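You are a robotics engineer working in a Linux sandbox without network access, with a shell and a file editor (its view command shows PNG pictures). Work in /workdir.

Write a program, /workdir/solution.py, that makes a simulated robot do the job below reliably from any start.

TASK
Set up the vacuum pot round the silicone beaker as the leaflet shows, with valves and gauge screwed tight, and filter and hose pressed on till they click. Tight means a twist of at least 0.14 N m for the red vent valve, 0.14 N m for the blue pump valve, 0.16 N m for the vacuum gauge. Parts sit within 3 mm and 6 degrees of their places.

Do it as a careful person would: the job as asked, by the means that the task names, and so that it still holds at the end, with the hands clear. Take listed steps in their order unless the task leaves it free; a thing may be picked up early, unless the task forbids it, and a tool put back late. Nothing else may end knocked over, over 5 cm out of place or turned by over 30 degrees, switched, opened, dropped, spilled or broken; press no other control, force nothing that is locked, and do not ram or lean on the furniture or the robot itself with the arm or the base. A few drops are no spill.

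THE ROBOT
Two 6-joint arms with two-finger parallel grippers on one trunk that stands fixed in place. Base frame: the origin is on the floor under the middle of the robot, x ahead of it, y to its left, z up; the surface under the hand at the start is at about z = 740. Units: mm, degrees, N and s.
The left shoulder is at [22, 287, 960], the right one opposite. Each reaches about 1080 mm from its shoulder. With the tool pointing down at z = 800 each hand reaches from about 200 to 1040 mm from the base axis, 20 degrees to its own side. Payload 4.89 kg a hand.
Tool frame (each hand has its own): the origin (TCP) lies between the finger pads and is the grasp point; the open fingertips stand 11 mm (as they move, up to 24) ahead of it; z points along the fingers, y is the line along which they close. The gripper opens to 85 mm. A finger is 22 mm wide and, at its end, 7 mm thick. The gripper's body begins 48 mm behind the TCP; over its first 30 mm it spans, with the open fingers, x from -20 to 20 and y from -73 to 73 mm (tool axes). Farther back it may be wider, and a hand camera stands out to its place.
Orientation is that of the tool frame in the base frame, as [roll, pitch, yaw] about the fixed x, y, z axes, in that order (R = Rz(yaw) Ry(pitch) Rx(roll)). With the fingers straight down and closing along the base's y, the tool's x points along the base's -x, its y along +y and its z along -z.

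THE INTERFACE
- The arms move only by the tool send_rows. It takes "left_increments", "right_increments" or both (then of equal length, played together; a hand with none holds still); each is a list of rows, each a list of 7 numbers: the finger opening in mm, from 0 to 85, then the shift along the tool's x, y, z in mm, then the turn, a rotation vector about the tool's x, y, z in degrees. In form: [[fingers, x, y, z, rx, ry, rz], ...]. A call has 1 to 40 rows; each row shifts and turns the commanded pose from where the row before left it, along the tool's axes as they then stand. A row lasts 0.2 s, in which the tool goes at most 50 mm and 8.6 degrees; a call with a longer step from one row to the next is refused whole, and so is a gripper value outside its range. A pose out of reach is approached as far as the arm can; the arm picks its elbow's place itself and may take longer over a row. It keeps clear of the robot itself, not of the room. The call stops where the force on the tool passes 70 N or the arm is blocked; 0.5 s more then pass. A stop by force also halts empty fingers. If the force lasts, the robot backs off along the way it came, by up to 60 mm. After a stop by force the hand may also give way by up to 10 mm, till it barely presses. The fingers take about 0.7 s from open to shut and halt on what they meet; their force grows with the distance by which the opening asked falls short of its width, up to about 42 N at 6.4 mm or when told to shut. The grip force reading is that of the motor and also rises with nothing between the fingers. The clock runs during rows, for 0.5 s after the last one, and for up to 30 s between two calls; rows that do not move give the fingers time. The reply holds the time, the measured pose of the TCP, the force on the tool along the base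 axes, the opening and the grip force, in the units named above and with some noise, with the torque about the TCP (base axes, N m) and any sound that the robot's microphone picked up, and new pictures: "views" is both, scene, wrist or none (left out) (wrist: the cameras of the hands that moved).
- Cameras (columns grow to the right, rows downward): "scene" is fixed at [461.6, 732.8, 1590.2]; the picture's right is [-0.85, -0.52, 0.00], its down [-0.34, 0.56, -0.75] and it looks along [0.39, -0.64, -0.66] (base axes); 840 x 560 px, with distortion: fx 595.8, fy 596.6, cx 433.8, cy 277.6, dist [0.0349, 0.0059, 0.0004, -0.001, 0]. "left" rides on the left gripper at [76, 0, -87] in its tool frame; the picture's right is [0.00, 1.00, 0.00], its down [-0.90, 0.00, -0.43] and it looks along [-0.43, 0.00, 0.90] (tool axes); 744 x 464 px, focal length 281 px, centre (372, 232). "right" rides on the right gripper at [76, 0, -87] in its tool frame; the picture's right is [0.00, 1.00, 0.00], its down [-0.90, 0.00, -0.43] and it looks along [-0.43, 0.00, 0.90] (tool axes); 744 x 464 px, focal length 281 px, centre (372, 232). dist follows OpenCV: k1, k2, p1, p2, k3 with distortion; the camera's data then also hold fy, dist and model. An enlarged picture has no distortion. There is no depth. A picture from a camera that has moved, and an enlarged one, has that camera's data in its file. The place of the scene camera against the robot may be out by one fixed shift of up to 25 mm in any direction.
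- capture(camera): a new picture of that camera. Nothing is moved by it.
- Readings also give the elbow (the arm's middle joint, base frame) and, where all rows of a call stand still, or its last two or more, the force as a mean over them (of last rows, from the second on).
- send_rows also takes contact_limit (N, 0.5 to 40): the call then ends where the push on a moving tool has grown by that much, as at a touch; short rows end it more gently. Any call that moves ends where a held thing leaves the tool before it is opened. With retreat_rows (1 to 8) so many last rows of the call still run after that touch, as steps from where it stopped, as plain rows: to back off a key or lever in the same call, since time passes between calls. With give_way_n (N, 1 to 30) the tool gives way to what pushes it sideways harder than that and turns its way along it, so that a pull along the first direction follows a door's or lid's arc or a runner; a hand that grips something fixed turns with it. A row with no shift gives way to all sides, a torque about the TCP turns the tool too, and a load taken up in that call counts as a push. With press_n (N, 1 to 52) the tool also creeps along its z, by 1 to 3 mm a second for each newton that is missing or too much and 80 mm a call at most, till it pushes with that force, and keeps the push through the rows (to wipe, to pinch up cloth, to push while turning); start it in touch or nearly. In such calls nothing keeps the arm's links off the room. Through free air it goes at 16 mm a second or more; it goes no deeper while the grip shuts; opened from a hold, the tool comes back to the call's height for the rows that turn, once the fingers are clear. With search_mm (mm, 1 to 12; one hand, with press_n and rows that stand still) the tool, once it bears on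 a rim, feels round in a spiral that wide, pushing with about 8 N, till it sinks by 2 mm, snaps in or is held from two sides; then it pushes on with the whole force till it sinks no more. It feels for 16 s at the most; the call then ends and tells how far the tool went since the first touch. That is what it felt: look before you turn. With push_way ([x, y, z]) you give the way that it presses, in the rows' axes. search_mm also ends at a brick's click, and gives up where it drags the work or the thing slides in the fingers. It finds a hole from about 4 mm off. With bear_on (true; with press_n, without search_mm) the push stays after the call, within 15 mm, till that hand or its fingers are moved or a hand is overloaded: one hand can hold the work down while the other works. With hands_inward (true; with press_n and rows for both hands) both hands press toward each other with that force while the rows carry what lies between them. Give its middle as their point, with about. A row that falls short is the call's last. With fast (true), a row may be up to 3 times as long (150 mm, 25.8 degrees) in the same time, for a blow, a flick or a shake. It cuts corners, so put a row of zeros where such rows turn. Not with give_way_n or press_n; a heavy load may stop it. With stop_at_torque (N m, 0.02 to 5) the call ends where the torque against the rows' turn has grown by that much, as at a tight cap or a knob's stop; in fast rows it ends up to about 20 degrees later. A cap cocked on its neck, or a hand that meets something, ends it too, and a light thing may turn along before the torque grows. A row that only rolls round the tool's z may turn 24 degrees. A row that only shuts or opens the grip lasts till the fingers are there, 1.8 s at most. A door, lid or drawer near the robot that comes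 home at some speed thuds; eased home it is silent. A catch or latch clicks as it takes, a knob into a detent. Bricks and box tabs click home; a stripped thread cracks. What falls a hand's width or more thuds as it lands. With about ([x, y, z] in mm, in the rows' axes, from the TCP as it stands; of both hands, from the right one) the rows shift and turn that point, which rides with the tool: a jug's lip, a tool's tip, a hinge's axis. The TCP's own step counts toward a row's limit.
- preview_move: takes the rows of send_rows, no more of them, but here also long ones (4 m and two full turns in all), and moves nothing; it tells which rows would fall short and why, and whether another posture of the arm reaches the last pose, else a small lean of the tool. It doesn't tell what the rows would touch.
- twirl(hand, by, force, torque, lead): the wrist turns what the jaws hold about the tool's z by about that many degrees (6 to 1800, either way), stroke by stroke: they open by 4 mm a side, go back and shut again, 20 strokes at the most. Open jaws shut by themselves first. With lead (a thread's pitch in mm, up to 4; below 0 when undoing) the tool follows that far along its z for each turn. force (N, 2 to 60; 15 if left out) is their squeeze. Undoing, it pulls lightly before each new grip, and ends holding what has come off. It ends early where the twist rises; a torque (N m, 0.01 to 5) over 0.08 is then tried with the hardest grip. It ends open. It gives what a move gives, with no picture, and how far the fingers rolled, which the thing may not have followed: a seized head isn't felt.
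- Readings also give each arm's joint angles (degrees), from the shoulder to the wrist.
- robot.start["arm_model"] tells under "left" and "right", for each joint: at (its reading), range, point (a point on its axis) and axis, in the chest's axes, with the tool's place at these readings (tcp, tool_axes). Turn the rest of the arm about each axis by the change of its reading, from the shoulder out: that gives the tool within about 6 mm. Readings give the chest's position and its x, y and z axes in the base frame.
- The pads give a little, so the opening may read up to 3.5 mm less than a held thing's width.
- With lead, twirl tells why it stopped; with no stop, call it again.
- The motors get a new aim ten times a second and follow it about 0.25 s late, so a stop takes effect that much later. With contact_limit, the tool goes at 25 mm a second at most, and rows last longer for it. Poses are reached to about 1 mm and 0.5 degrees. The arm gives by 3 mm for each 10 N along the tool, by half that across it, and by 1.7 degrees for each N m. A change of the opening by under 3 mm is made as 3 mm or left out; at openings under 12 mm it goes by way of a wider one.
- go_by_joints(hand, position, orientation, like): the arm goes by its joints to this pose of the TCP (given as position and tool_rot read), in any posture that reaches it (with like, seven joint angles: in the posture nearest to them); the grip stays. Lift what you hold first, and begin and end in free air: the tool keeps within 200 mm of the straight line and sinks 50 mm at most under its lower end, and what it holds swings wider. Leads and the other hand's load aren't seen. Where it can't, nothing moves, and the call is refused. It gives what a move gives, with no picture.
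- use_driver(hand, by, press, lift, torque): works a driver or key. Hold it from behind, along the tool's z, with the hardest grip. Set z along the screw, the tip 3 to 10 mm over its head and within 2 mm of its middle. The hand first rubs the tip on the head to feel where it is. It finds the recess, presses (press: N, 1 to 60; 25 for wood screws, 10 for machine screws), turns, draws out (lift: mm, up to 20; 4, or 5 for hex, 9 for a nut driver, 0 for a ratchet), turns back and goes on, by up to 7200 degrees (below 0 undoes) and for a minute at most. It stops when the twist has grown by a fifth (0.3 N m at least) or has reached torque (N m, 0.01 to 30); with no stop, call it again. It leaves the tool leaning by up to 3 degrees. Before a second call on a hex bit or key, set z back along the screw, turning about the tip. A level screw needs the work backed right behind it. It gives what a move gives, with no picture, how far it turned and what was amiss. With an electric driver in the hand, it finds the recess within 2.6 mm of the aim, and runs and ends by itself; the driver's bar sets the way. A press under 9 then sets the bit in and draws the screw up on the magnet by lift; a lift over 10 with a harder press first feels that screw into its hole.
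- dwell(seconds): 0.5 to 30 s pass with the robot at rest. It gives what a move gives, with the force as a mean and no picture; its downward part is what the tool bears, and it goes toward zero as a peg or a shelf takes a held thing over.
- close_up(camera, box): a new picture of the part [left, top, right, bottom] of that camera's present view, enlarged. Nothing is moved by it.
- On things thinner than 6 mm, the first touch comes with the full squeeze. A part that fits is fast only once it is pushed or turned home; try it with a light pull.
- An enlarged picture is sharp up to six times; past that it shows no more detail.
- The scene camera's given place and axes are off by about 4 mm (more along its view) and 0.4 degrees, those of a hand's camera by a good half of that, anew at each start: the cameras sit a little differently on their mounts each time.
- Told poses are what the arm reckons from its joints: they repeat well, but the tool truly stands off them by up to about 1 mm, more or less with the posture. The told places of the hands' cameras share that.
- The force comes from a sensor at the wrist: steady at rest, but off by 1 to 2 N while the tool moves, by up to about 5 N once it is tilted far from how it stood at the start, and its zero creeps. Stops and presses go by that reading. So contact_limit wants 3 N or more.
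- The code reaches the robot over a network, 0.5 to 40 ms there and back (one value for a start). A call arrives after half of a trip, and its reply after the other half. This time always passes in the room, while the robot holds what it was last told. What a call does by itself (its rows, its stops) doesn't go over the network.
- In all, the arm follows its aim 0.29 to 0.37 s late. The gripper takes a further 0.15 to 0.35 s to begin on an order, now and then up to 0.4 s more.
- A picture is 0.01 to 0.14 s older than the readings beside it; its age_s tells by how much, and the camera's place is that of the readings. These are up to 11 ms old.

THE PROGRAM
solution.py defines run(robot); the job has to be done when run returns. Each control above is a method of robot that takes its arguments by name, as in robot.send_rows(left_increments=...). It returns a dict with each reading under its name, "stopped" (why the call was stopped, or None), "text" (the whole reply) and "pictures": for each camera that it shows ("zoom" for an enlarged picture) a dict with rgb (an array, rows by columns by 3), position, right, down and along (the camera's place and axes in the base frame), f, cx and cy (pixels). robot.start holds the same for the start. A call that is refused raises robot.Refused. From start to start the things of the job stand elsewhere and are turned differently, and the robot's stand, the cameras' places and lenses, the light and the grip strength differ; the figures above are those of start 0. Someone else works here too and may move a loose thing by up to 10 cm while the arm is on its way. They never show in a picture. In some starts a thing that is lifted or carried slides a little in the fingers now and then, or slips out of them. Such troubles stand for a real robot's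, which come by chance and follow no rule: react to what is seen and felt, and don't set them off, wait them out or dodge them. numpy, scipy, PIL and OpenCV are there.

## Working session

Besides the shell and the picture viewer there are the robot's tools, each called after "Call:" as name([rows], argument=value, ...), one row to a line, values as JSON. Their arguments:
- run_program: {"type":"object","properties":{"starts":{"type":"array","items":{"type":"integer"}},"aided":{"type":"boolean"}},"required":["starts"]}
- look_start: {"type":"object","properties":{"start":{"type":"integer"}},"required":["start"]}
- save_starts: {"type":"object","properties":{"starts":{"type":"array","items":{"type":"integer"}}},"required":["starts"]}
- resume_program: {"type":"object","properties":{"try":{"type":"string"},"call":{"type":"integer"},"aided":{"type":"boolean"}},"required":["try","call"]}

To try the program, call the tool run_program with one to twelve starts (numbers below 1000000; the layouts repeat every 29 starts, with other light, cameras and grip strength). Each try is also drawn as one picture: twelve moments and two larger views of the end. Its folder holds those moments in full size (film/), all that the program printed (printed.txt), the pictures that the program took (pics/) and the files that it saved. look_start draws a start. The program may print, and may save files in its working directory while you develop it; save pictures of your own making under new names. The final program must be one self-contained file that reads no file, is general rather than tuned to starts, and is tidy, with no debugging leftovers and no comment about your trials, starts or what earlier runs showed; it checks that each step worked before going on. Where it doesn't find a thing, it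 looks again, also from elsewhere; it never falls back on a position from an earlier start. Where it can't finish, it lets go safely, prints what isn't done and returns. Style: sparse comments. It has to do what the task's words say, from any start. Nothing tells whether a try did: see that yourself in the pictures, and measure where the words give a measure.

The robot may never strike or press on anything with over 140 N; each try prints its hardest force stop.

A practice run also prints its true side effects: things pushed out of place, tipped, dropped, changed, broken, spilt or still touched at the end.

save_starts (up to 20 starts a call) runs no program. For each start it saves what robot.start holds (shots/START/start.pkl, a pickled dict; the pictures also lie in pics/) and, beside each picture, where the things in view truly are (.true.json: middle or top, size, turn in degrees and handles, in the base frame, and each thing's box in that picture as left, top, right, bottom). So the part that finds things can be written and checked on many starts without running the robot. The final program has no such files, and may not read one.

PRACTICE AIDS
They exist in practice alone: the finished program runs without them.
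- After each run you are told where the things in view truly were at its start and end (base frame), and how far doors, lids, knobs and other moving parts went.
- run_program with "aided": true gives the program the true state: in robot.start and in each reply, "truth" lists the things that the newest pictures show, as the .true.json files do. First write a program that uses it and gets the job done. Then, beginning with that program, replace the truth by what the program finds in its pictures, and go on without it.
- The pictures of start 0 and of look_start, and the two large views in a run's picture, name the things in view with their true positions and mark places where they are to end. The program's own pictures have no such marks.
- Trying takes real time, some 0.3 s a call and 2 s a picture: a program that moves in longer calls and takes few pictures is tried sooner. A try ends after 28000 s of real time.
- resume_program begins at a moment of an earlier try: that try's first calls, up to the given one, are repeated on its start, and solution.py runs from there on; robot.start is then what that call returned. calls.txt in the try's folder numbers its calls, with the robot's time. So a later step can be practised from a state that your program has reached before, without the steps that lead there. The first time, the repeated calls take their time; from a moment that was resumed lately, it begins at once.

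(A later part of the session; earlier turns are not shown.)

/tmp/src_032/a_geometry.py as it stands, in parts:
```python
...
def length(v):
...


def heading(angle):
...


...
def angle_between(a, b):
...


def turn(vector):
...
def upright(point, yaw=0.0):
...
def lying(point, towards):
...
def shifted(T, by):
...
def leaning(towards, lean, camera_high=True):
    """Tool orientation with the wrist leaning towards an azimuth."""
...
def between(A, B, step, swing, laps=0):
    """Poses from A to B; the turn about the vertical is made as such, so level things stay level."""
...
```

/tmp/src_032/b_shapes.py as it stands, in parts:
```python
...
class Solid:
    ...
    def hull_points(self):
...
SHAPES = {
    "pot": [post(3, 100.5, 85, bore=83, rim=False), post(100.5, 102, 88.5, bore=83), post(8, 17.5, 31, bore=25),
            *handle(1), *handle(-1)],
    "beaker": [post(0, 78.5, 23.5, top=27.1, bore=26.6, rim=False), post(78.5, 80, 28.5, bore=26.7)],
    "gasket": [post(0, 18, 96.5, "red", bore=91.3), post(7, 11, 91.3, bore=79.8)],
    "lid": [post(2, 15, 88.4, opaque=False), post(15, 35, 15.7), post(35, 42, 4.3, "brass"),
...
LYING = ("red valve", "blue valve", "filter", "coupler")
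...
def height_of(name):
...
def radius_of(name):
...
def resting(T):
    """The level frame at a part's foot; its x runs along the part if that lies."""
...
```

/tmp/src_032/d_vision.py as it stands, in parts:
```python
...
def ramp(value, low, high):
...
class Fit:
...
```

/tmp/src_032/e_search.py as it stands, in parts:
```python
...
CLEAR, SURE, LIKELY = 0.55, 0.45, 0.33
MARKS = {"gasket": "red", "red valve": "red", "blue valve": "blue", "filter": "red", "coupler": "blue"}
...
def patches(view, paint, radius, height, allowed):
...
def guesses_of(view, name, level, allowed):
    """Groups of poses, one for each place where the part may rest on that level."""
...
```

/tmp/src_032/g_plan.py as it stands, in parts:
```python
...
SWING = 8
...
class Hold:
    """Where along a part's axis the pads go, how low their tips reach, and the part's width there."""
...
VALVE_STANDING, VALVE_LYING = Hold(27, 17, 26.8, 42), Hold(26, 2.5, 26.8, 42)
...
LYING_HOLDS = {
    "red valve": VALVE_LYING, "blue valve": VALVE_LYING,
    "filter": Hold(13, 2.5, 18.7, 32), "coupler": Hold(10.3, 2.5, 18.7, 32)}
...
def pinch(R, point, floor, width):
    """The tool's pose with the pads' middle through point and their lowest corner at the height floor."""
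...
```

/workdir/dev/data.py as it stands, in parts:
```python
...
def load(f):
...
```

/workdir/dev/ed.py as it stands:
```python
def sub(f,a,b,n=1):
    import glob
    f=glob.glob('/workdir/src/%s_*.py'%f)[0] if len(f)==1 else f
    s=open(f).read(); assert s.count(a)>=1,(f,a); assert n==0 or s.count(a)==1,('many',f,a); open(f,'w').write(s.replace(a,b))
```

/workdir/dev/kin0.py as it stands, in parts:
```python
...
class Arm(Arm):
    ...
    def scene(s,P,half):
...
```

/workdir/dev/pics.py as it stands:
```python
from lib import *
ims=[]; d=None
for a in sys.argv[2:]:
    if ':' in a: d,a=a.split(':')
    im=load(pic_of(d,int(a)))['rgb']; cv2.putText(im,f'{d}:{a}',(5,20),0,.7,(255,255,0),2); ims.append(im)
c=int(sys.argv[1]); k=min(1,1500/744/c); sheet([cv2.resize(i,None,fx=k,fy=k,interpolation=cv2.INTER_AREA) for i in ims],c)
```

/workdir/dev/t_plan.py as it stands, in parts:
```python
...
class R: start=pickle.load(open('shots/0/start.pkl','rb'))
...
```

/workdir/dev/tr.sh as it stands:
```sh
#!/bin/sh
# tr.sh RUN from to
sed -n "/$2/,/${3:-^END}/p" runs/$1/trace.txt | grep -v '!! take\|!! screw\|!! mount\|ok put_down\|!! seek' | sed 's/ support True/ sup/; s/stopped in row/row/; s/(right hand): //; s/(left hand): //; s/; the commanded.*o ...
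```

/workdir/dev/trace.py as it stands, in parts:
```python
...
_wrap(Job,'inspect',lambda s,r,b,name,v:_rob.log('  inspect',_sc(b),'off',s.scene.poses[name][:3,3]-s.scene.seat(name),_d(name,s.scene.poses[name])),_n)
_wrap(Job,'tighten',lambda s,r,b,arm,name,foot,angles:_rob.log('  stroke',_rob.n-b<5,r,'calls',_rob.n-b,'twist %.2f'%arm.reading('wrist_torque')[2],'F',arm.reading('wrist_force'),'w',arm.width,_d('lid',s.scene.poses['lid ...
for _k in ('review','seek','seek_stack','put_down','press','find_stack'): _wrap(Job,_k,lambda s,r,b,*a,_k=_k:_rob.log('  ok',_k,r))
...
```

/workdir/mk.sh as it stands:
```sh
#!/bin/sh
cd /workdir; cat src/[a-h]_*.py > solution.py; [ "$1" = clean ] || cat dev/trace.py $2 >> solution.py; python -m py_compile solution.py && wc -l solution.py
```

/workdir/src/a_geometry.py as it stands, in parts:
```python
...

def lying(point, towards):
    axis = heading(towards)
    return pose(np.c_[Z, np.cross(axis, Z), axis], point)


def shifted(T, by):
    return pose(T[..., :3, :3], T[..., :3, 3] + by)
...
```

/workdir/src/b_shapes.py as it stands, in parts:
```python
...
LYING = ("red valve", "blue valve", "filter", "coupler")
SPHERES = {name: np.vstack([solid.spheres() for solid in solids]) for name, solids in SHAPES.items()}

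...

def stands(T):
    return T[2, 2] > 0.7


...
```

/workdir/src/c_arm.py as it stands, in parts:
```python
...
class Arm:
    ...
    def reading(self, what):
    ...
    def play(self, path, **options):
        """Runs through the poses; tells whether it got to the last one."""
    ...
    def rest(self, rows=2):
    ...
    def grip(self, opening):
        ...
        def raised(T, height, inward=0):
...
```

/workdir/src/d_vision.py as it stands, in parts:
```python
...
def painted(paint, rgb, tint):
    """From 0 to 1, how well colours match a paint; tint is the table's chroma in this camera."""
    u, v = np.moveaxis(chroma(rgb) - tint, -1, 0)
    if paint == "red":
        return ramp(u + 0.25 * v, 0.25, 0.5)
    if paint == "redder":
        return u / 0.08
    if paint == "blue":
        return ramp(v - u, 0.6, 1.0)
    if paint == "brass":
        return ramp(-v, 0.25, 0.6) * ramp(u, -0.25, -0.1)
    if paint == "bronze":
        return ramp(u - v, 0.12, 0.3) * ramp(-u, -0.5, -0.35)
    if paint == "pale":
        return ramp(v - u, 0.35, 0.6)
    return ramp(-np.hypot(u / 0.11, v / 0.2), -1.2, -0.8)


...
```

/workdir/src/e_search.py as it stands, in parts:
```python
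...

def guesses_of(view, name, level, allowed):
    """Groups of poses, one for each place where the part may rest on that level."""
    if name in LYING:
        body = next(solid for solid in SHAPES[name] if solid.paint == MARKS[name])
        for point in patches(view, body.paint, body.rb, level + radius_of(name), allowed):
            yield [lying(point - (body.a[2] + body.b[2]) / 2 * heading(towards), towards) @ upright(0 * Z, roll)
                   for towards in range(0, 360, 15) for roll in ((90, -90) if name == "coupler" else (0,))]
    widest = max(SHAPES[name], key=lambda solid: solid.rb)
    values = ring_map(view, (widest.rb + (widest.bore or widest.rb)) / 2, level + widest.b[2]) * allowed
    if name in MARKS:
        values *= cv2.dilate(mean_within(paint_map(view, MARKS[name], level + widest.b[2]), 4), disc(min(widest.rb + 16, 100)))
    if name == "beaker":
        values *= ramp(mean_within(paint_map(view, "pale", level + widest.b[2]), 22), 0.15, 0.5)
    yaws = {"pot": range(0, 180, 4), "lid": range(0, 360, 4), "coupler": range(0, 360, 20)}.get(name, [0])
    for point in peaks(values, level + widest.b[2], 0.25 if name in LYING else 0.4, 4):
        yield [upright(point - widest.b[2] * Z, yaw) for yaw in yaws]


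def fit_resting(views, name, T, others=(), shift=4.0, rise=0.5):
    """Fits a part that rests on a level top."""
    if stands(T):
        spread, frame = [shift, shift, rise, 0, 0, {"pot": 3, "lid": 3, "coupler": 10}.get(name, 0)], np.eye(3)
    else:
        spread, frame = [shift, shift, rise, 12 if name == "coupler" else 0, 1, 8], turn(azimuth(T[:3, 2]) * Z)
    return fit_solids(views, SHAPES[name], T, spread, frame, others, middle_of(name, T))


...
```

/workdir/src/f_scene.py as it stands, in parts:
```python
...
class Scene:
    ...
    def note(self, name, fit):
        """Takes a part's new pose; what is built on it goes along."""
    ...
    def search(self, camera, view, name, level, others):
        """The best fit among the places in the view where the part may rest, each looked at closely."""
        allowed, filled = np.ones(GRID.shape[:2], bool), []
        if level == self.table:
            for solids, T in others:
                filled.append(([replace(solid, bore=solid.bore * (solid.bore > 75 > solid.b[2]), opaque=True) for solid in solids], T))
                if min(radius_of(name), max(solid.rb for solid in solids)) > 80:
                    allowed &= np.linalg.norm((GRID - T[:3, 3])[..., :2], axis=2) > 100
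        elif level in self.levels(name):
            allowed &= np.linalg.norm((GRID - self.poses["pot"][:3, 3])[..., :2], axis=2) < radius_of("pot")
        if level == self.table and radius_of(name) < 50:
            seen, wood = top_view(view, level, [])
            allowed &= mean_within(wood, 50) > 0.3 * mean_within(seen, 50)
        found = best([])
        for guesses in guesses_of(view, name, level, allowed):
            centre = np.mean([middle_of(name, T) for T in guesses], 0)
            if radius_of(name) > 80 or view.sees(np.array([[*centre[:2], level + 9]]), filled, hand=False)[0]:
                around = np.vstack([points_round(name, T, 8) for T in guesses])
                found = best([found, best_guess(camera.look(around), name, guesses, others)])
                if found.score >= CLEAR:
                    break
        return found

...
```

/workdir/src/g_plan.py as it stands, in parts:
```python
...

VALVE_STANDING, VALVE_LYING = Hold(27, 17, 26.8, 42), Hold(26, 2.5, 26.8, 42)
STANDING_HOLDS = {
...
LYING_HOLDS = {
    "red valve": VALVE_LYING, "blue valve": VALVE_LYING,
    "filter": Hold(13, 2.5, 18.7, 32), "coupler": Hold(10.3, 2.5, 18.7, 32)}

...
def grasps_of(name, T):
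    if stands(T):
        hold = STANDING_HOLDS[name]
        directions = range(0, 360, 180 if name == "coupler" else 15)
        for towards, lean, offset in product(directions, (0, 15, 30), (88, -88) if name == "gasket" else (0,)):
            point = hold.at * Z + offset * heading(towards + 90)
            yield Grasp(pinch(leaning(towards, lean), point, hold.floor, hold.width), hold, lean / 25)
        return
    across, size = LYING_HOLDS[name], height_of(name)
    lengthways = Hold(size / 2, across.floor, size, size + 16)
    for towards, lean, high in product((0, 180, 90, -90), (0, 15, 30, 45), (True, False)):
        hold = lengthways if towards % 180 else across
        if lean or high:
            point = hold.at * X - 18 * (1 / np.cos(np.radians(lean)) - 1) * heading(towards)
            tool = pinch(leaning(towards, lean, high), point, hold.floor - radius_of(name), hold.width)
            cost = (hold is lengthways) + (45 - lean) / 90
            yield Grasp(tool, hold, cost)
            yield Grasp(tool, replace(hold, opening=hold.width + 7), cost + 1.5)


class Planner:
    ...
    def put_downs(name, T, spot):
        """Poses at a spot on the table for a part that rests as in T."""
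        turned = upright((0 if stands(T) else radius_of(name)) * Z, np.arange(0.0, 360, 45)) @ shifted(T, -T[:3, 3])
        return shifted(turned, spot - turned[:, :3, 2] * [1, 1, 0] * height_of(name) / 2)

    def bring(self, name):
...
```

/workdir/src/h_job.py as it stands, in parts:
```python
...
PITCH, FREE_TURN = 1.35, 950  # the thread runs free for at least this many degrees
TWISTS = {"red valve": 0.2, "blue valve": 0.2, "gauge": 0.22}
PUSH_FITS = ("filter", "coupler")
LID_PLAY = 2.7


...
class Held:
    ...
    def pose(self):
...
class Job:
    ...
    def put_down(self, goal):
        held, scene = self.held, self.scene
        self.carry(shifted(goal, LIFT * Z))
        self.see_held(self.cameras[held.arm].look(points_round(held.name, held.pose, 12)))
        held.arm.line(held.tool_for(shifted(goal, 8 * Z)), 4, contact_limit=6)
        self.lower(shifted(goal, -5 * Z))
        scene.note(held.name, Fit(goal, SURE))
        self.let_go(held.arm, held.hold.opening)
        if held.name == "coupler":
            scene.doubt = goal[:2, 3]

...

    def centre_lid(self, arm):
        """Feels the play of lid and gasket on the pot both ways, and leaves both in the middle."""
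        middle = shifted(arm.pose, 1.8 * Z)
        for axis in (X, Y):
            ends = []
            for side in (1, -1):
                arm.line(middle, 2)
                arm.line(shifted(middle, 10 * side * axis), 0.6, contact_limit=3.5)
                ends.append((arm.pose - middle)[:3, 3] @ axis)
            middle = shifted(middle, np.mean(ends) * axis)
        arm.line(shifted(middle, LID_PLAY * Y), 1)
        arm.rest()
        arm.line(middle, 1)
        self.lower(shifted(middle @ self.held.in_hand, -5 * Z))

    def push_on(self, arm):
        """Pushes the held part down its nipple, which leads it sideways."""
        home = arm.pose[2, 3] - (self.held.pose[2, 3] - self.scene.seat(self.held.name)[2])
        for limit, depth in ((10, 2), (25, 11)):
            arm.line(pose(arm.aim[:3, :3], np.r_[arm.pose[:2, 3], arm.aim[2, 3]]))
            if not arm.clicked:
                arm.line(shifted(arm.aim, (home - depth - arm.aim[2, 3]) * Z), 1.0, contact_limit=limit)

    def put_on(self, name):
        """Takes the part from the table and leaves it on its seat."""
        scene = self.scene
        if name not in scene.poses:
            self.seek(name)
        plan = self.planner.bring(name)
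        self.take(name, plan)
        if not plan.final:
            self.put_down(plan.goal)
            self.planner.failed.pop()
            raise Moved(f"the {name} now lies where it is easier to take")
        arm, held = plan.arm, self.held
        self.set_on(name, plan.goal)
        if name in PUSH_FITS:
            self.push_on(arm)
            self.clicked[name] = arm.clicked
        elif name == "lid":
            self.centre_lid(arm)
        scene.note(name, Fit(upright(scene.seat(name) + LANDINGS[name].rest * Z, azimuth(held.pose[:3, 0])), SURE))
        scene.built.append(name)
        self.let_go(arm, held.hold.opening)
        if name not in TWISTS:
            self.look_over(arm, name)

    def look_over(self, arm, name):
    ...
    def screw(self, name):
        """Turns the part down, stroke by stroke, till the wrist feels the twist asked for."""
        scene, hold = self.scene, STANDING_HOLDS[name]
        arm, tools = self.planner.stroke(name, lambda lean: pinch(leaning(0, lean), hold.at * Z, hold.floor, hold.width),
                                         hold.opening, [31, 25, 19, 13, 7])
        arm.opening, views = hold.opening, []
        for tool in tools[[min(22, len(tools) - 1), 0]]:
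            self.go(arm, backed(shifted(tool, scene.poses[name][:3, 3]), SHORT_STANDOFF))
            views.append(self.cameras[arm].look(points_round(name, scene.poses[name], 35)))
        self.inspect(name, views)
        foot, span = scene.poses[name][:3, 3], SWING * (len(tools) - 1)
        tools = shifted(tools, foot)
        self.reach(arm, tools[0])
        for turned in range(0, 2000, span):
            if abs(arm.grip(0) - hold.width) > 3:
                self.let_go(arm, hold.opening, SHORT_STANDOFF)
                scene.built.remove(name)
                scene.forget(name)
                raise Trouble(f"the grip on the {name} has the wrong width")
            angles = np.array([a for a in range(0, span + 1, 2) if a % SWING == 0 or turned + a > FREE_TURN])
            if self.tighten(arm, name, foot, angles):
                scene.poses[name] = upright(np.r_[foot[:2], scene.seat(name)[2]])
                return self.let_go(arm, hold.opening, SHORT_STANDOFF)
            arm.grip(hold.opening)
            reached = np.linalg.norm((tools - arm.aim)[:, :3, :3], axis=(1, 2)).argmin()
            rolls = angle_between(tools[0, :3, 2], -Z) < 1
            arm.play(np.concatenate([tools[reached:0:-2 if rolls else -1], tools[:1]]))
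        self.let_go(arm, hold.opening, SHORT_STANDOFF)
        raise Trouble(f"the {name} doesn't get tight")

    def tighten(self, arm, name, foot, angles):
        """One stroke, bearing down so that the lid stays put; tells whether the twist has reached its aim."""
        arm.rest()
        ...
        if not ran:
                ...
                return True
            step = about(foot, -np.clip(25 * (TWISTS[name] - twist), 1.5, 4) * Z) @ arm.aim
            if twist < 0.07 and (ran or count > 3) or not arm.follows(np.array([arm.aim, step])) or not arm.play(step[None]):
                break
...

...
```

```bash
cd /workdir && f(){ awk -v a=$2 -v b=$3 '$1>=a && $1<=b' runs/036_start$1/rows.txt | sed 's/  */ /g; s/\[ /[/g' | grep -v " 2 g0 \[0. 0. 0. 0. 0. 0.\]XX" | awk '{print}' | sed 's/ w .*//' | cut -c1-140; echo; }; f 90 276 281; f 87 291 312 | grep -v "1 g0"; f 96 193 206 | grep -v "1 g0"
```

```text
276 l 1 g0 [0. 0. 0. 0. 0. 0.] | [795.6 23.9 1043.2] [-179.8 -0.1 -107.8] F [1.1 -0.4 2. ] T [-0.01, 0.17, -0.05]
277 l 2 g0 [0. 0. 0. 0. 0. 0.] | [795.6 24. 1043.3] [-179.9 -0.1 -107.8] F [1.5 -0.7 2.8] T [-0.01, 0.17, -0.04]
278 l 34 g0 [0. 0. 2.1 0. 0. 240. ] | [795.5 24. 1042.3] [179.9 0. 12.2] F [0.7 -0.5 3.7] T [-0.02, 0.01, 0.04]
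279 l 2 g0 [0. 0. 0. 0. 0. 0.] | [795.4 24. 1042.3] [179.9 0. 12.2] F [1. -0.5 3.9] T [0.0, 0.06, 0.03]
280 l 1 g0 [0. 0. 0. 0. 0. 3.2] | [795.4 24. 1042.3] [179.9 0. 8.9] F [0.8 -0.7 3.9] T [0.04, 0.04, 0.03]
281 l 2 g0 [0. 0. 0. 0. 0. 0.] | [795.4 24. 1042.3] [179.9 0. 8.9] F [0.5 -0.7 4.2] T [0.04, -0.01, 0.03]

292 r 2 g0 [0. 0. 0. 0. 0. 0.] | [788.6 -29.3 1046.5] [180. 0. -60.1] F [-1. -1.1 0. ] T [0.06, 0.05, 0.03]
293 r 40 g0 [0. 0. 1.5 0. 0. 78. ] | [788.6 -29.4 1046.1] [179.9 0.1 -137.9] F [0.6 -0.1 2.9] T [0.02, 0.03, 0.02]
294 r 40 g0 [0. 0. 0.3 0. 0. 80. ] | [788.5 -29.4 1046. ] [179.9 0.2 -159.4] F [0.5 -0.3 0.8] T [0.09, 0.0, -0.11]
296 r 2 g0 [0. 0. 0. 0. 0. 0.] | [788.5 -29.4 1046. ] [179.9 0.2 -159.3] F [0.8 0. 3.9] T [0.03, 0.06, -0.09]
298 r 2 g0 [0. 0. 0. 0. 0. 0.] | [788.5 -29.4 1046. ] [179.9 0.3 -162.7] F [0.9 -0.3 4.2] T [0.06, 0.04, 0.11]
300 r 2 g0 [0. 0. 0. 0. 0. 0.] | [788.4 -29.4 1046. ] [-180. 0.4 -165.7] F [0.9 0.2 4.2] T [-0.02, 0.01, 0.15]
302 r 2 g0 [0. 0. 0. 0. 0. 0.] | [788.4 -29.4 1046.1] [-180. 0.4 -167.5] F [1.2 0.2 3.8] T [0.0, 0.04, 0.16]
304 r 2 g0 [0. 0. 0. 0. 0. 0.] | [788.3 -29.4 1046.1] [-179.9 0.5 -169.2] F [1.2 0.4 3.8] T [0.01, 0.03, 0.15]
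306 r 2 g0 [0. 0. 0. 0. 0. 0.] | [788.3 -29.4 1046.1] [-179.9 0.5 -171.6] F [1.3 0.5 3.8] T [-0.03, 0.04, 0.15]
308 r 2 g0 [0. 0. 0. 0. 0. 0.] | [788.3 -29.4 1046.1] [180. 0.5 -173.2] F [1.6 0.7 3.6] T [-0.17, 0.0, 0.18]
310 r 2 g0 [0. 0. 0. 0. 0. 0.] | [788.1 -29.4 1046.2] [-179.9 0.5 -174.9] F [1.1 0.5 3.4] T [0.0, 0.01, 0.15]
312 r 2 g0 [0. 0. 0. 0. 0. 0.] | [788.1 -29.4 1046.1] [-179.9 0.4 -176.9] F [1.6 0.8 3.4] T [-0.23, -0.03, 0.25]

194 l 2 g0 [0. 0. 0. 0. 0. 0.] | [778.3 90.2 1047.6] [-179.9 0.2 -60.1] F [0.1 0.4 0.5] T [-0.06, 0.0, 0.01]
195 l 40 g0 [0. 0. 1.5 0. 0. 78. ] | [778.6 90.1 1047.3] [-179.8 0.4 -138.1] F [1.3 -0.2 2.6] T [-0.02, 0.08, 0.05]
196 l 40 g0 [0. 0. 0.3 0. 0. 80. ] | [778.6 90. 1047.2] [-179.9 0.5 -163.8] F [0.7 0.4 1. ] T [-0.06, 0.0, -0.15]
198 l 2 g0 [0. 0. 0. 0. 0. 0.] | [778.6 90. 1047.1] [-179.9 0.5 -163.7] F [0.6 0.4 4.2] T [-0.06, 0.07, -0.13]
200 l 2 g0 [0. 0. 0. 0. 0. 0.] | [778.6 90. 1047.1] [-179.8 0.6 -167. ] F [0.7 0.6 4.2] T [-0.09, 0.08, 0.16]
202 l 2 g0 [0. 0. 0. 0. 0. 0.] | [778.6 90.1 1047.2] [-179.7 0.6 -168.5] F [0.6 0.3 4. ] T [-0.04, 0.04, 0.16]
204 l 2 g0 [0. 0. 0. 0. 0. 0.] | [778.6 90.1 1047.2] [-179.7 0.6 -170.2] F [0.8 0.3 4.5] T [-0.02, 0.07, 0.2]
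206 l 2 g0 [0. 0. 0. 0. 0. 0.] | [778.6 90. 1047.2] [-179.8 0.6 -171.3] F [0.2 0.7 3.8] T [-0.22, 0.0, 0.22]
```

```bash
cd /workdir && dev/tr.sh 036_start100 "PLAN gauge" | head -30; rm -f v/a.png; python - <<'EOF'
import sys; sys.path.insert(0,'dev')
from lib import *
print([m['call'] for m in pickle.load(open('runs/036_start100/views.pkl','rb'))][-14:])
EOF
```

```text
[290 576] PLAN gauge right 1.2 w 46.6 62 pick lean 15 tw -120 hi place lean 15 tw -120 hi yaw 0
[292 582] drift [ 2.9 1.3 -0.8] [-0.3 -0. -0.4]
[295 586] locate 0.61 0.60 by [-1.9 -0.7 0.2] gauge [ 923.4 -188.9 877.9] yaw 0 TRUE [923, -190] 878.0 y137 t0
[299 595] took 0.66 shown 0.69 [ 0.6 -0.2 -1.3] 1.2 w 46.0 gauge [ 923.3 -189.7 878. ] yaw 0 TRUE [923, -189] 903.0 y138 t0 F [ 0.5 -0.1 0. ]
[300 598] > right ['row 7 the held thing left the tool] F [ 0.3 -1. 1. ] w 17.2
[300 598] !! put_on the right arm stopped: row 7 the held thing left the tool; the commanded pose is now the measured one
[303 601] ok review None
[307 603] ok seek None
[307 603] PLAN gauge right 1.2 w 46.6 62 pick lean 15 tw -120 hi place lean 15 tw -120 hi yaw 0
[313 608] locate 0.42 0.42 0.41 0.41 by [ 5.8 1.5 -0.1] gauge [ 884.1 -145.3 877.5] yaw 0 TRUE [885, -151] 866.0 y156 t54
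[318 620] !! put_on the grip on the gauge has the wrong width
[323 622] ok review None
[323 622] !! bring no way to take the gauge
[323 622] !! put_on no way to take the gauge
[323 622] !! bring no way to take the gauge
[323 622] !! put_on no way to take the gauge
[323 622] !! bring no way to take the gauge
[323 622] !! put_on no way to take the gauge
[323 622] !! bring no way to take the gauge
[323 622] !! put_on no way to take the gauge
[323 622] !! bring no way to take the gauge
[323 622] !! put_on no way to take the gauge
[325 632] END cpu 83
[239, 242, 295, 298, 303, 306, 307, 310, 311, 312, 313, 321, 322, 323]
```

```bash
cd /workdir && dev/tr.sh 036_start96 "DONE gauge" | head -70; echo; dev/tr.sh 036_start87 "DONE gauge" | head -60
```

```text
[379 849] DONE gauge cpu 96
[379 849] PLAN filter SHUNT [ 671.5 -215.7 886.6] right 5.9 w 18.7 32 pick lean 45 tw -79 hi place lean 45 tw -79 hi yaw -77
[384 884] locate 0.87 0.87 by [-0.5 0.8 0. ] filter [ 774.8 -116.3 886.5] yaw 101 tilt 90.0 TRUE [775, -117] 878.0 y101 t90
[388 892] took 0.87 shown 0.87 [-0. 0. 0.] 0.1 w 18.7 filter [ 775.4 -116.2 886.5] yaw 102 tilt 89.8 TRUE [775, -117] 908.0 y-178 t90 F [-0.1 -0.8 -0.1]
[391 896] held 0.87 [-0.3 0. -0.2] 0.1 filter [ 668.1 -198.1 916.6] yaw 101 tilt 89.8 TRUE [668, -199] 908.0 y-174 t90
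 [-108. -305.2 -155.2]
[396 904] !! put_on the filter now lies where it is easier to take
[396 904] PLAN filter left 1.3 w 18.7 32 pick lean 45 tw 101 hi place lean 45 tw 165 lo yaw 165
[402 915] !! locate the filter is gone from its place
[402 915] !! put_on the filter is gone from its place
[408 924] ok seek None
[408 924] PLAN filter SHUNT [678. -70.4 886.6] right 7.1 w 36.0 52.0 pick lean 45 tw -103 hi place lean 45 tw 167 hi yaw 69
[411 944] locate 0.87 0.89 by [-0.2 0.8 0.2] filter [ 674.1 -115.9 886.7] yaw -12 tilt 90.5 TRUE [674, -116] 875.0 y78 t90
[415 952] took 0.80 shown 0.80 [ 0. 0. -0.] 0.0 w 35.9 filter [ 674.2 -116. 886.7] yaw -12 tilt 90.4 TRUE [674, -117] 904.0 y78 t91 F [-0.1 -2.5 -0.7]
[415 952] !! put_down no clear way for the right arm
[415 952] !! put_on no clear way for the right arm
[419 974] held 0.84 [ 0.1 -0.2 -0.1] 0.1 filter [ 673.3 -116.6 916.5] yaw -12 tilt 90.4 TRUE [673, -117] 904.0 y77 t91
 [-122.4 -201.9 -154.7]
[424 983] PLAN filter SHUNT [677.7 -70.4 886.6] right 7.1 w 36.0 52.0 pick lean 45 tw -102 lo place lean 45 tw 168 lo yaw -99
[427 1005] locate 0.85 0.84 by [-2.3 -7.5 0.6] filter [ 672. -123. 887.3] yaw -10 tilt 91.0 TRUE [673, -125] 876.0 y78 t90
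[431 1013] took 0.69 shown 0.71 [-0. -0. -0.1] 0.1 w 35.9 filter [ 671. -123.1 887.3] yaw -9 tilt 91.2 TRUE [671, -125] 905.0 y72 t92 F [-0.1 -2.2 -0.6]
[434 1019] held 0.93 [-0.1 0. -0.2] 0.3 filter [673.6 -88.1 916.6] yaw -102 tilt 90.3 TRUE [671, -88] 905.0 y-15 t91
 [-102.4 -160.5 -154.3]
[439 1028] !! put_on the filter now lies where it is easier to take
[439 1028] PLAN filter right 1.2 w 18.7 32 pick lean 45 tw -102 hi place lean 45 tw 165 lo yaw 165
[442 1036] locate 0.93 0.93 by [-2.4 -0.1 -0.1] filter [671.4 -88. 886.4] yaw -102 tilt 90.1 TRUE [671, -88] 876.0 y-13 t90
[446 1043] took 0.81 shown 0.81 [-0. -0. -0.] 0.1 w 18.3 filter [671.3 -87.9 886.4] yaw -102 tilt 90.0 TRUE [671, -88] 906.0 y-13 t90 F [-0.5 -2.1 -0.6]
[450 1059] held 0.56 [-0.2 -0.2 -0.1] 0.1 filter [ 779.9 90.1 1112.1] yaw 165 tilt 0.2 TRUE [779, 90] 1112.0 y152 t1
[450 1059] sup 0.75 0.74 by [ 0.9 1.2 -0.2] seat [ 780.6 90.9 1041. ] red valve [ 780.6 90.9 1001.3] yaw -2 TRUE [779, 91] 1002.0 y-173 t0
[454 1064] held 0.68 [-0.4 0.2 -0.4] 0.0 filter [ 780.4 91.3 1063.7] yaw 165 tilt 0.3 TRUE [779, 92] 1064.0 y152 t0
[454 1064] sup 0.69 0.74 by [-0.3 0.3 0.3] seat [ 780.3 91.2 1041.3] red valve [ 780.3 91.2 1001.6] yaw -2 TRUE [779, 91] 1002.0 y-173 t0
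 [ 1.8 6.2 14. ] [-0.2 -0.3 0.6]
[462 1081] > right ['heard: snap'] F [ 2.6 -2. 15.9] w 18.3
[462 1081] pushed True [-0.1 -0.6 -0.8] F [ 2.6 -2. 15.9]
[469 1091] sup 0.71 0.65 by [-2. 0.2 0.8] seat [ 778.3 91.4 1042.1] red valve [ 778.3 91.4 1002.4] yaw -2 TRUE [779, 91] 1002.0 y-173 t0
[469 1091] inspect 0.71 0.65 0.68 0.69 off [ 0.1 -0.3 -0.6] filter [ 778.4 91.1 1041.5] yaw 165 TRUE [779, 91] 1041.0 y152 t0
[469 1091] DONE filter cpu 183
[469 1091] PLAN coupler SHUNT [ 699.1 -133.2 886.4] right 25.2 w 18.7 32 pick lean 45 tw 152 lo place lean 45 tw -163 lo yaw -73
[472 1126] locate 0.73 0.78 by [ 2.2 -0.5 0.3] coupler [ 757.9 -248.1 886.3] yaw -30 tilt 88.7 TRUE [753, -252] 878.0 y61 t90
[476 1134] took 0.68 shown 0.79 [-0.2 0.4 -0.1] 0.3 w 18.7 coupler [ 758.7 -248.2 886.3] yaw -30 tilt 88.7 TRUE [753, -251] 907.0 y68 t90 F [-0.1 -0.7 -1.8]
[479 1139] held 0.84 [0.1 0.1 0.1] 0.1 coupler [ 715.6 -128.1 916.9] yaw 17 tilt 88.6 TRUE [714, -134] 907.0 y109 t90
 [ -76.7 -103.9 -156.1]
[484 1148] !! put_on the coupler now lies where it is easier to take
[488 1153] ok review None
[488 1153] PLAN coupler right 1.3 w 18.7 32 pick lean 45 tw -53 hi place lean 45 tw -86 lo yaw -1
[491 1159] locate 0.69 0.68 by [-0.6 1.3 0.1] coupler [ 735.7 -146.5 886.5] yaw -52 tilt 90.2 TRUE [732, -150] 877.0 y42 t90
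[495 1167] took 0.56 shown 0.56 [-0. 0. -0.] 0.0 w 18.7 coupler [ 736. -146.8 886.5] yaw -53 tilt 90.2 TRUE [732, -151] 907.0 y47 t90 F [0.4 1. 0.6]
[498 1178] held 0.85 [-0.5 0.9 -0.5] 0.2 coupler [ 775.9 -29. 1112.2] yaw -1 tilt 0.2 TRUE [782, -30] 1112.0 y-89 t1
[498 1178] sup 0.73 0.52 by [-0.8 0.7 -1. ] seat [ 775.2 -28.3 1041.3] blue valve [ 775.2 -28.3 1001.6] yaw -2 TRUE [776, -29] 1002.0 y-133 t0
[502 1183] held 0.88 [-0.4 0.5 -0.5] 0.1 coupler [ 774.9 -28.6 1064.2] yaw -1 tilt 0.2 TRUE [780, -29] 1064.0 y-89 t1
[502 1183] sup 0.59 0.58 by [ 0.1 0.4 -0.1] seat [ 775.2 -28. 1041.2] blue valve [ 775.2 -28. 1001.5] yaw -1 TRUE [776, -29] 1002.0 y-133 t0
 [-6.9 -0.7 13.8] [0.2 0.3 0.8]
[510 1200] pushed False [0.3 0.1 0. ] F [-0.8 -0.8 20.7]
[517 1210] sup 0.66 0.43 by [ 2.2 -2.3 0.4] seat [ 777.4 -30.2 1041.6] blue valve [ 777.4 -30.2 1001.9] yaw -0 TRUE [778, -30] 1002.0 y-132 t0
[517 1210] inspect 0.66 0.43 0.44 0.34 off [2.5 2.9 2.7] coupler [ 780. -27.3 1044.3] yaw -12 TRUE [783, -31] 1045.0 y-144 t12
[517 1210] STROKE coupler right 1 lean 12 tw 160 hi
[520 1215] sup 0.69 0.18 by [ 0.5 0.1 -0.2] seat [ 778. -30.1 1041.4] blue valve [ 778. -30.1 1001.7] yaw -0 TRUE [778, -30] 1002.0 y-132 t0
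[523 1225] > right ['heard: snap'] F [-0.1 -0.4 -0.4] w 0.0
[523 1225] ok press None
[523 1225] DONE coupler cpu 233
[525 1233] END cpu 234

[390 792] DONE gauge cpu 89
[390 792] PLAN filter left 6.9 w 18.7 25.7 pick lean 30 tw 106 lo place lean 60 tw 135 hi yaw 135
[393 806] locate 0.88 0.89 by [ 0.4 -1.5 0.1] filter [ 719.3 -235.6 887.5] yaw 106 tilt 90.2 TRUE [719, -234] 878.0 y106 t90
[394 811] > left ['row 17 touch'] F [ 0.2 -0.3 1.7] w 25.6
[395 812] !! reach something is in the fingers' way
[395 812] !! put_on something is in the fingers' way
[400 824] ok review None
[400 824] PLAN filter SHUNT [ 695.6 -146.9 887.5] right 7.0 w 36.0 52.0 pick lean 45 tw -165 lo place lean 45 tw -120 lo yaw -28
[403 838] locate 0.86 0.87 by [ 2.9 -0. 0.1] filter [ 721.2 -234. 886.8] yaw 108 tilt 89.0 TRUE [719, -234] 878.0 y106 t90
[407 846] took 0.77 shown 0.78 [-0. -0. -0.1] 0.2 w 36.4 filter [ 721.4 -234.5 886.9] yaw 107 tilt 89.4 TRUE [720, -234] 907.0 y107 t91 F [ 0.1 0.2 -1. ]
[410 850] held 0.86 [-0.1 0.3 -0.6] 0.4 filter [ 679.5 -138.1 917.3] yaw 151 tilt 88.7 TRUE [678, -139] 909.0 y-63 t90
 [ -94.6 -237.7 -153.9]
[415 859] !! put_on the filter now lies where it is easier to take
[415 859] PLAN filter left 1.2 w 18.7 32 pick lean 45 tw 150 lo place lean 44 tw 75 hi yaw 75
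[424 873] !! locate the filter is gone from its place
[424 873] !! put_on the filter is gone from its place
[430 886] ok seek None
[430 886] PLAN filter left 1.2 w 18.7 32 pick lean 45 tw 158 lo place lean 45 tw 75 hi yaw 75
[434 898] drift [ 3.2 1. -2.5] [ 0.3 -0.1 0.1]
[435 898] locate 0.84 0.85 by [ 3. -1.2 0.8] filter [ 624.9 -120.8 888.2] yaw 159 tilt 90.8 TRUE [622, -119] 877.0 y69 t90
[439 906] took 0.79 shown 0.79 [-0. -0. -0.] 0.1 w 18.8 filter [ 623.9 -121.5 888.4] yaw 158 tilt 91.2 TRUE [621, -120] 906.0 y70 t91 F [ 0.4 0.2 -1. ]
[443 922] held 0.66 [1.5 1. 1.2] 0.0 SLID filter [ 788.4 89.7 1110.6] yaw 75 tilt 0.3 TRUE [788, 90] 1112.0 y88 t1
[443 922] sup 0.69 0.74 by [ 0.4 -0. 0.9] seat [ 790.3 90.6 1041.6] red valve [ 790.3 90.6 1001.9] yaw -1 TRUE [790, 90] 1002.0 y-162 t0
[447 927] held 0.72 [-0. 0.1 0. ] 0.1 filter [ 790.8 90.4 1064.4] yaw 75 tilt 0.5 TRUE [791, 91] 1066.0 y88 t1
[447 927] sup 0.59 0.61 by [ 0.2 0.1 -0.2] seat [ 790.5 90.7 1041.4] red valve [ 790.5 90.7 1001.7] yaw -1 TRUE [790, 90] 1002.0 y-162 t0
 [ 6.4 -1.8 11.7] [ 0. -0.2 -1.2]
[455 943] > left ['heard: snap'] F [-0.9 -3.2 19.1] w 18.4
[455 943] pushed True [ 0.4 -0.6 -2.5] F [-0.9 -3.2 19.1]
[462 950] sup 0.69 0.89 by [0.2 1. 0.1] seat [ 790.7 91.7 1041.5] red valve [ 790.7 91.7 1001.8] yaw -1 TRUE [790, 90] 1002.0 y-162 t0
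[462 950] inspect 0.69 0.89 0.65 0.66 off [-0. -0.3 0.7] filter [ 790.7 91.3 1042.2] yaw 75 TRUE [790, 90] 1041.0 y89 t0
[462 950] DONE filter cpu 118
[462 950] PLAN coupler right 1.8 w 18.7 32 pick lean 45 tw -103 lo place lean 45 tw -89 hi yaw -2
[467 963] locate 0.70 0.70 by [3.1 1.8 0.1] coupler [ 772.4 -229.7 887.3] yaw -105 tilt 90.3 TRUE [766, -230] 876.0 y164 t90
[471 970] took 0.72 shown 0.72 [-0.1 -0. -0.1] 0.2 w 18.8 coupler [ 773. -230. 887.5] yaw -106 tilt 90.6 TRUE [767, -230] 906.0 y164 t90 F [-0.1 -0.1 -3.7]
[475 984] held 0.58 [ 0.8 -0.2 0.5] 0.2 coupler [ 788.4 -29.9 1111.8] yaw -2 tilt 0.4 TRUE [793, -29] 1113.0 y-90 t1
[475 984] sup 0.66 0.52 by [-1.3 -0.7 -0.4] seat [ 786.6 -29.7 1041.5] blue valve [ 786.6 -29.7 1001.8] yaw -1 TRUE [787, -30] 1002.0 y-162 t0
[479 990] held 0.55 [ 0.3 -0.1 0.2] 0.0 coupler [ 786.1 -28.6 1063.9] yaw -2 tilt 0.1 TRUE [791, -28] 1065.0 y-90 t1
[479 990] sup 0.53 0.43 by [0.1 0.2 0.2] seat [ 786.7 -29.4 1041.7] blue valve [ 786.7 -29.4 1002. ] yaw -1 TRUE [787, -30] 1002.0 y-162 t0
 [-6.5 0.1 12. ] [ 0.1 -0.8 -1.2]
[487 1007] pushed False [ 0. -0.5 -1.5] F [ 0.4 0.8 15.9]
[494 1014] sup 0.64 0.34 by [ 0.1 0. -0.3] seat [ 786.8 -29.4 1041.5] blue valve [ 786.8 -29.4 1001.8] yaw -1 TRUE [787, -30] 1002.0 y-162 t0
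[494 1014] inspect 0.64 0.34 0.57 0.57 off [-0.2 0.6 1.1] coupler [ 786.6 -28.8 1042.6] yaw 6 TRUE [792, -28] 1042.0 y-85 t5
[494 1014] STROKE coupler right 1 lean 12 tw 160 hi
[497 1026] sup 0.72 0.25 by [ 1.1 -0.1 0.5] seat [ 787.9 -29.5 1041.9] blue valve [ 787.9 -29.5 1002.2] yaw -0 TRUE [787, -30] 1002.0 y-162 t0
[499 1034] > right ['heard: snap'] F [ 1.4 -3.6 28.5] w 0.0
[500 1037] ok press None
[500 1037] DONE coupler cpu 123
[502 1045] END cpu 123
```

```bash
cd /workdir && python - <<'EOF'
import sys; sys.path.insert(0,'dev')
from ed import sub
old=open('src/h_job.py').read()
a=old.index("    def centre_lid"); b=old.index("    def push_on")
open('src/h_job.py','w').write(old[:a]+old[b:])
sub('h','''        elif name == "lid":
            self.centre_lid(arm)
''','')
sub('h','LID_PLAY = 2.7\n','')
sub('h','{"red valve": 0.2, "blue valve": 0.2, "gauge": 0.22}','{"red valve": 0.22, "blue valve": 0.22, "gauge": 0.24}')
sub('h','''        for turned in range(0, 2000, span):
            if abs''','''        for turned in range(0, 2000, span):
            arm.rest()
            zero = arm.reading("wrist_torque")[2]
            if abs''')
sub('h','self.tighten(arm, name, foot, angles)','self.tighten(arm, name, foot, angles, zero)')
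sub('h','''foot, angles):
        """One stroke, bearing down so that the lid stays put; tells whether the twist has reached its aim."""
        arm.rest()
        zero = arm.reading("wrist_torque")[2]
''','''foot, angles, zero):
        """One stroke, bearing down so that the lid stays put; tells whether the twist has reached its aim."""
''')
sub('h','np.clip(25 * (TWISTS[name] - twist), 1.5, 4)','np.clip(40 * (TWISTS[name] - twist), 2, 4)')
sub('h','if twist < 0.07 and (ran or count > 3)','if twist < 0.08 and (ran or count > 3)')
sub('h','''arm.play(np.concatenate([tools[reached:0:-2 if rolls else -1], tools[:1]]))''',
 '''arm.play(np.concatenate([between(arm.aim, tools[reached], 5, SWING), tools[reached::-2 if rolls else -1], tools[:1]]))''')
sub('dev/trace.py',"arm,name,foot,angles:","arm,name,foot,angles,zero:")
sub('dev/trace.py',"'twist %.2f'%arm.reading('wrist_torque')[2]","'twist %.2f zero %.2f'%(arm.reading('wrist_torque')[2],zero)")
sub('h','''        scene.note(held.name, Fit(goal, SURE))
''','''        scene.note(held.name, Fit(goal, SURE))
        held.arm.grip(held.hold.width + 4)  # so close, the pads keep it from rolling off
        held.arm.rest(5)
''')
sub('h','''        if name not in TWISTS:
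            self.look_over(arm, name)''','''        if name not in (*TWISTS, *PUSH_FITS):
            self.look_over(arm, name)''')

# tipped parts
sub('a','''def lying(point, towards):
    axis = heading(towards)
    return pose(np.c_[Z, np.cross(axis, Z), axis], point)


''','')
sub('b','''SPHERES = {name''','''# The angles of its axis from the vertical at which a part can come to rest when it doesn't stand.
TILTS = {"beaker": [86.4], "gauge": [54.7, 90, 178], **dict.fromkeys(LYING, [90])}
SPHERES = {name''')
sub('b','''def stands(T):''','''def foot_height(name, R):
    """How high the part's origin is over the top that it rests on."""
    return -min((solid.hull_points() @ R[2]).min() for solid in SHAPES[name])


def laid(name, R, spot, mark):
    """The part resting in that orientation, with a mark on its axis over the spot."""
    return pose(R, spot - mark * R[:, 2] * [1, 1, 0] + foot_height(name, R) * Z)


def stands(T):''')
sub('e','''def guesses_of(view, name, level, allowed):
    """Groups of poses, one for each place where the part may rest on that level."""
    if name in LYING:
        body = next(solid for solid in SHAPES[name] if solid.paint == MARKS[name])
        for point in patches(view, body.paint, body.rb, level + radius_of(name), allowed):
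            yield [lying(point - (body.a[2] + body.b[2]) / 2 * heading(towards), towards) @ upright(0 * Z, roll)
                   for towards in range(0, 360, 15) for roll in ((90, -90) if name == "coupler" else (0,))]
''','''def guesses_of(view, name, level, allowed, handled):
    """Groups of poses, one for each place where the part may rest on that level."""
    if name in LYING or handled and name in TILTS:
        body = max(SHAPES[name], key=lambda solid: (solid.paint == MARKS.get(name), solid.rb ** 2 * length(solid.b - solid.a)))
        for point in patches(view, body.paint or "other", body.rb, level + radius_of(name), allowed):
            yield [laid(name, turn(towards * Z) @ turn(tilt * Y) @ turn(roll * Z), point - radius_of(name) * Z, (body.a + body.b)[2] / 2)
                   for tilt in TILTS[name] for towards in range(0, 360, 15 if tilt < 170 else 360)
                   for roll in ((90, -90) if name == "coupler" else (0,))]
''')
sub('d','''    return ramp(-np.hypot(u / 0.11, v / 0.2), -1.2, -0.8)
''','''    other = ramp(np.hypot(u / 0.11, v / 0.2), 0.8, 1.2)
    return 1 - other if paint == "wood" else other
''')
sub('e','''12 if name == "coupler" else 0, 1, 8]''','''12 * (name == "coupler"), name in LYING, 8]''')
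sub('f','guesses_of(view, name, level, allowed)','guesses_of(view, name, level, allowed, name in self.last_places)')
sub('g','''VALVE_STANDING, VALVE_LYING = Hold(27, 17, 26.8, 42), Hold(26, 2.5, 26.8, 42)''','''VALVE_STANDING, VALVE_LYING = Hold(27, 17, 26.8, 42), Hold(26, 2.5, 26.8, 42)''')
sub('g','''    "red valve": VALVE_LYING, "blue valve": VALVE_LYING,
''','''    "beaker": Hold(62, 15, 54, 72, 49), "red valve": VALVE_LYING, "blue valve": VALVE_LYING, "gauge": Hold(29, 5, 46.6, 62),
''')
sub('g','''        if lean or high:
            point = hold.at * X - 18 * (1 / np.cos(np.radians(lean)) - 1) * heading(towards)
            tool = pinch(leaning(towards, lean, high), point, hold.floor - radius_of(name), hold.width)
''','''        if (lean or high) and (hold is across or name in LYING):
            point = hold.at * axis - 18 * (1 / np.cos(np.radians(lean)) - 1) * heading(towards) * (name in LYING)
            tool = pinch(leaning(towards, lean, high), point, max(hold.floor - foot, point[2] - 16), hold.width)
''')
sub('g','''    across, size = LYING_HOLDS[name], height_of(name)
''','''    across, size = LYING_HOLDS[name], height_of(name)
    axis, foot = T[:3, 2] @ resting(T)[:3, :3], foot_height(name, T[:3, :3])
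''')
sub('g','''        """Poses at a spot on the table for a part that rests as in T."""
        turned = upright((0 if stands(T) else radius_of(name)) * Z, np.arange(0.0, 360, 45)) @ shifted(T, -T[:3, 3])
        return shifted(turned, spot - turned[:, :3, 2] * [1, 1, 0] * height_of(name) / 2)
''','''        """Poses at a spot on the table for a part that rests as in T; one that has fallen over is raised."""
        tilt, hinge = angle_between(T[:3, 2], Z), resting(T)[:3, 1]
        rises = [0] if stands(T) or name in LYING else [tilt - new for new in (0, *TILTS[name]) if new < tilt - 10]
        return [laid(name, turn(yaw * Z) @ turn(-rise * hinge) @ T[:3, :3], spot, height_of(name) / 2)
                for rise in rises for yaw in range(0, 360, 45)]
''')
EOF
grep -n "lying(" src/* | head; echo "036_start100 307 gauge" > dev/resume.txt; ./mk.sh x dev/resume.py
```

```text
1919 solution.py
```

Call:
resume_program(try="036_start100", call=307, aided=true)

```text
start 100: the program ran to its end; ended at 693 s after 83 calls; force stops 0; side effects: none; picture: runs/037_start100/film.png
truly, at the start (base frame, mm): vacuum pot middle [724.0, 61.0, 929.0], turned -89.0 degrees; silicone beaker middle [630.0, -121.0, 918.0], turned -165.0 degrees; rubber gasket middle [876.0, 363.0, 887.0], turned -83.0 degrees; acrylic lid middle [649.0, 302.0, 899.0], turned 87.0 degrees; red vent valve middle [724.0, -183.0, 891.0], turned -43.0 degrees; blue pump valve middle [568.0, 148.0, 891.0], turned 22.0 degrees; vacuum gauge middle [923.0, -190.0, 897.0], turned 137.0 degrees; air filter middle [559.0, -186.0, 887.0], turned -20.0 degrees; blue hose coupler middle [618.0, -199.0, 888.0], turned -21.0 degrees
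truly, at the end (base frame, mm): vacuum pot middle [724.0, 61.0, 929.0], turned -89.0 degrees; silicone beaker middle [725.0, 60.0, 926.0], turned -165.0 degrees; rubber gasket middle [724.0, 62.0, 982.0], turned -85.0 degrees; acrylic lid middle [723.0, 62.0, 1005.0], turned -90.0 degrees; red vent valve middle [724.0, 122.0, 1029.0], turned -96.0 degrees; blue pump valve middle [723.0, 2.0, 1029.0], turned 83.0 degrees; vacuum gauge middle [909.0, -150.0, 901.0], turned -120.0 degrees; air filter middle [559.0, -186.0, 887.0], turned -20.0 degrees; blue hose coupler middle [618.0, -199.0, 888.0], turned -21.0 degrees
gauge: the grip on the gauge has the wrong width
gauge: the gauge is gone from its place
gauge: no way to take the gauge
gauge: no way to take the gauge
gauge: no way to take the gauge
gauge: no way to take the gauge
gauge: no way to take the gauge
```

```bash
cd /workdir && dev/tr.sh 037_start100 "PLAN gauge" | head -24; python - <<'EOF'
import sys; sys.path.insert(0,'dev')
from lib import *
c=[m['call'] for m in pickle.load(open('runs/037_start100/views.pkl','rb'))]; print(c)
EOF
ls runs/037_start100/pics | head -5
```

```text
[307 0] PLAN gauge right 1.2 w 46.6 62 pick lean 15 tw -120 hi place lean 15 tw -120 hi yaw 0
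[321 608] locate 0.40 0.40 0.16 0.24 0.17 0.24 0.29 0.23 0.20 0.19 0.19 0.24 0.23 0.28 0.27 0.24 0.30 0.16 0.18 0.17 0.33 0.30 0.32 0.25 0.34 0.33 0.42 0.40 by [ 5.2 1. -
[326 625] !! put_on the grip on the gauge has the wrong width
[348 628] ok review None
[348 628] PLAN gauge right 1.1 w 46.6 62 pick lean 45 tw -129 lo place lean 45 tw -75 hi yaw 105
[360 650] !! locate the gauge is gone from its place
[360 650] !! put_on the gauge is gone from its place
[388 680] ok seek None
[388 680] !! bring no way to take the gauge
[388 680] !! put_on no way to take the gauge
[388 680] !! bring no way to take the gauge
[388 680] !! put_on no way to take the gauge
[388 680] !! bring no way to take the gauge
[388 680] !! put_on no way to take the gauge
[388 680] !! bring no way to take the gauge
[388 680] !! put_on no way to take the gauge
[388 680] !! bring no way to take the gauge
[388 680] !! put_on no way to take the gauge
[388 680] Traceback (most recent call last):
 File "solution.py", line 1916, in run
 job.mount(n)
 ~~~~~~~~~^^^
 File "solution.py", line 1842, in g
 try: r=f(self,*a,**k)
[310, 311, 312, 313, 314, 315, 316, 317, 318, 319, 320, 321, 329, 330, 331, 332, 333, 334, 335, 336, 337, 338, 339, 340, 341, 342, 343, 344, 345, 346, 347, 348, 351, 352, 353, 354, 355, 356, 357, 358, 359, 360, 365, 366, 367, 368, 369, 370, 371, 372, 373, 374, 375, 376, 377, 378, 379, 380, 381, 382, 383, 386, 387, 388]
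350_zoom.json
350_zoom.png
353_zoom.json
353_zoom.png
354_zoom.json
```

```bash
cd /workdir && rm -f v/a.png; python dev/pics.py 3 037_start100:310 311 321 329 351 352
```

```text
(no output)
```

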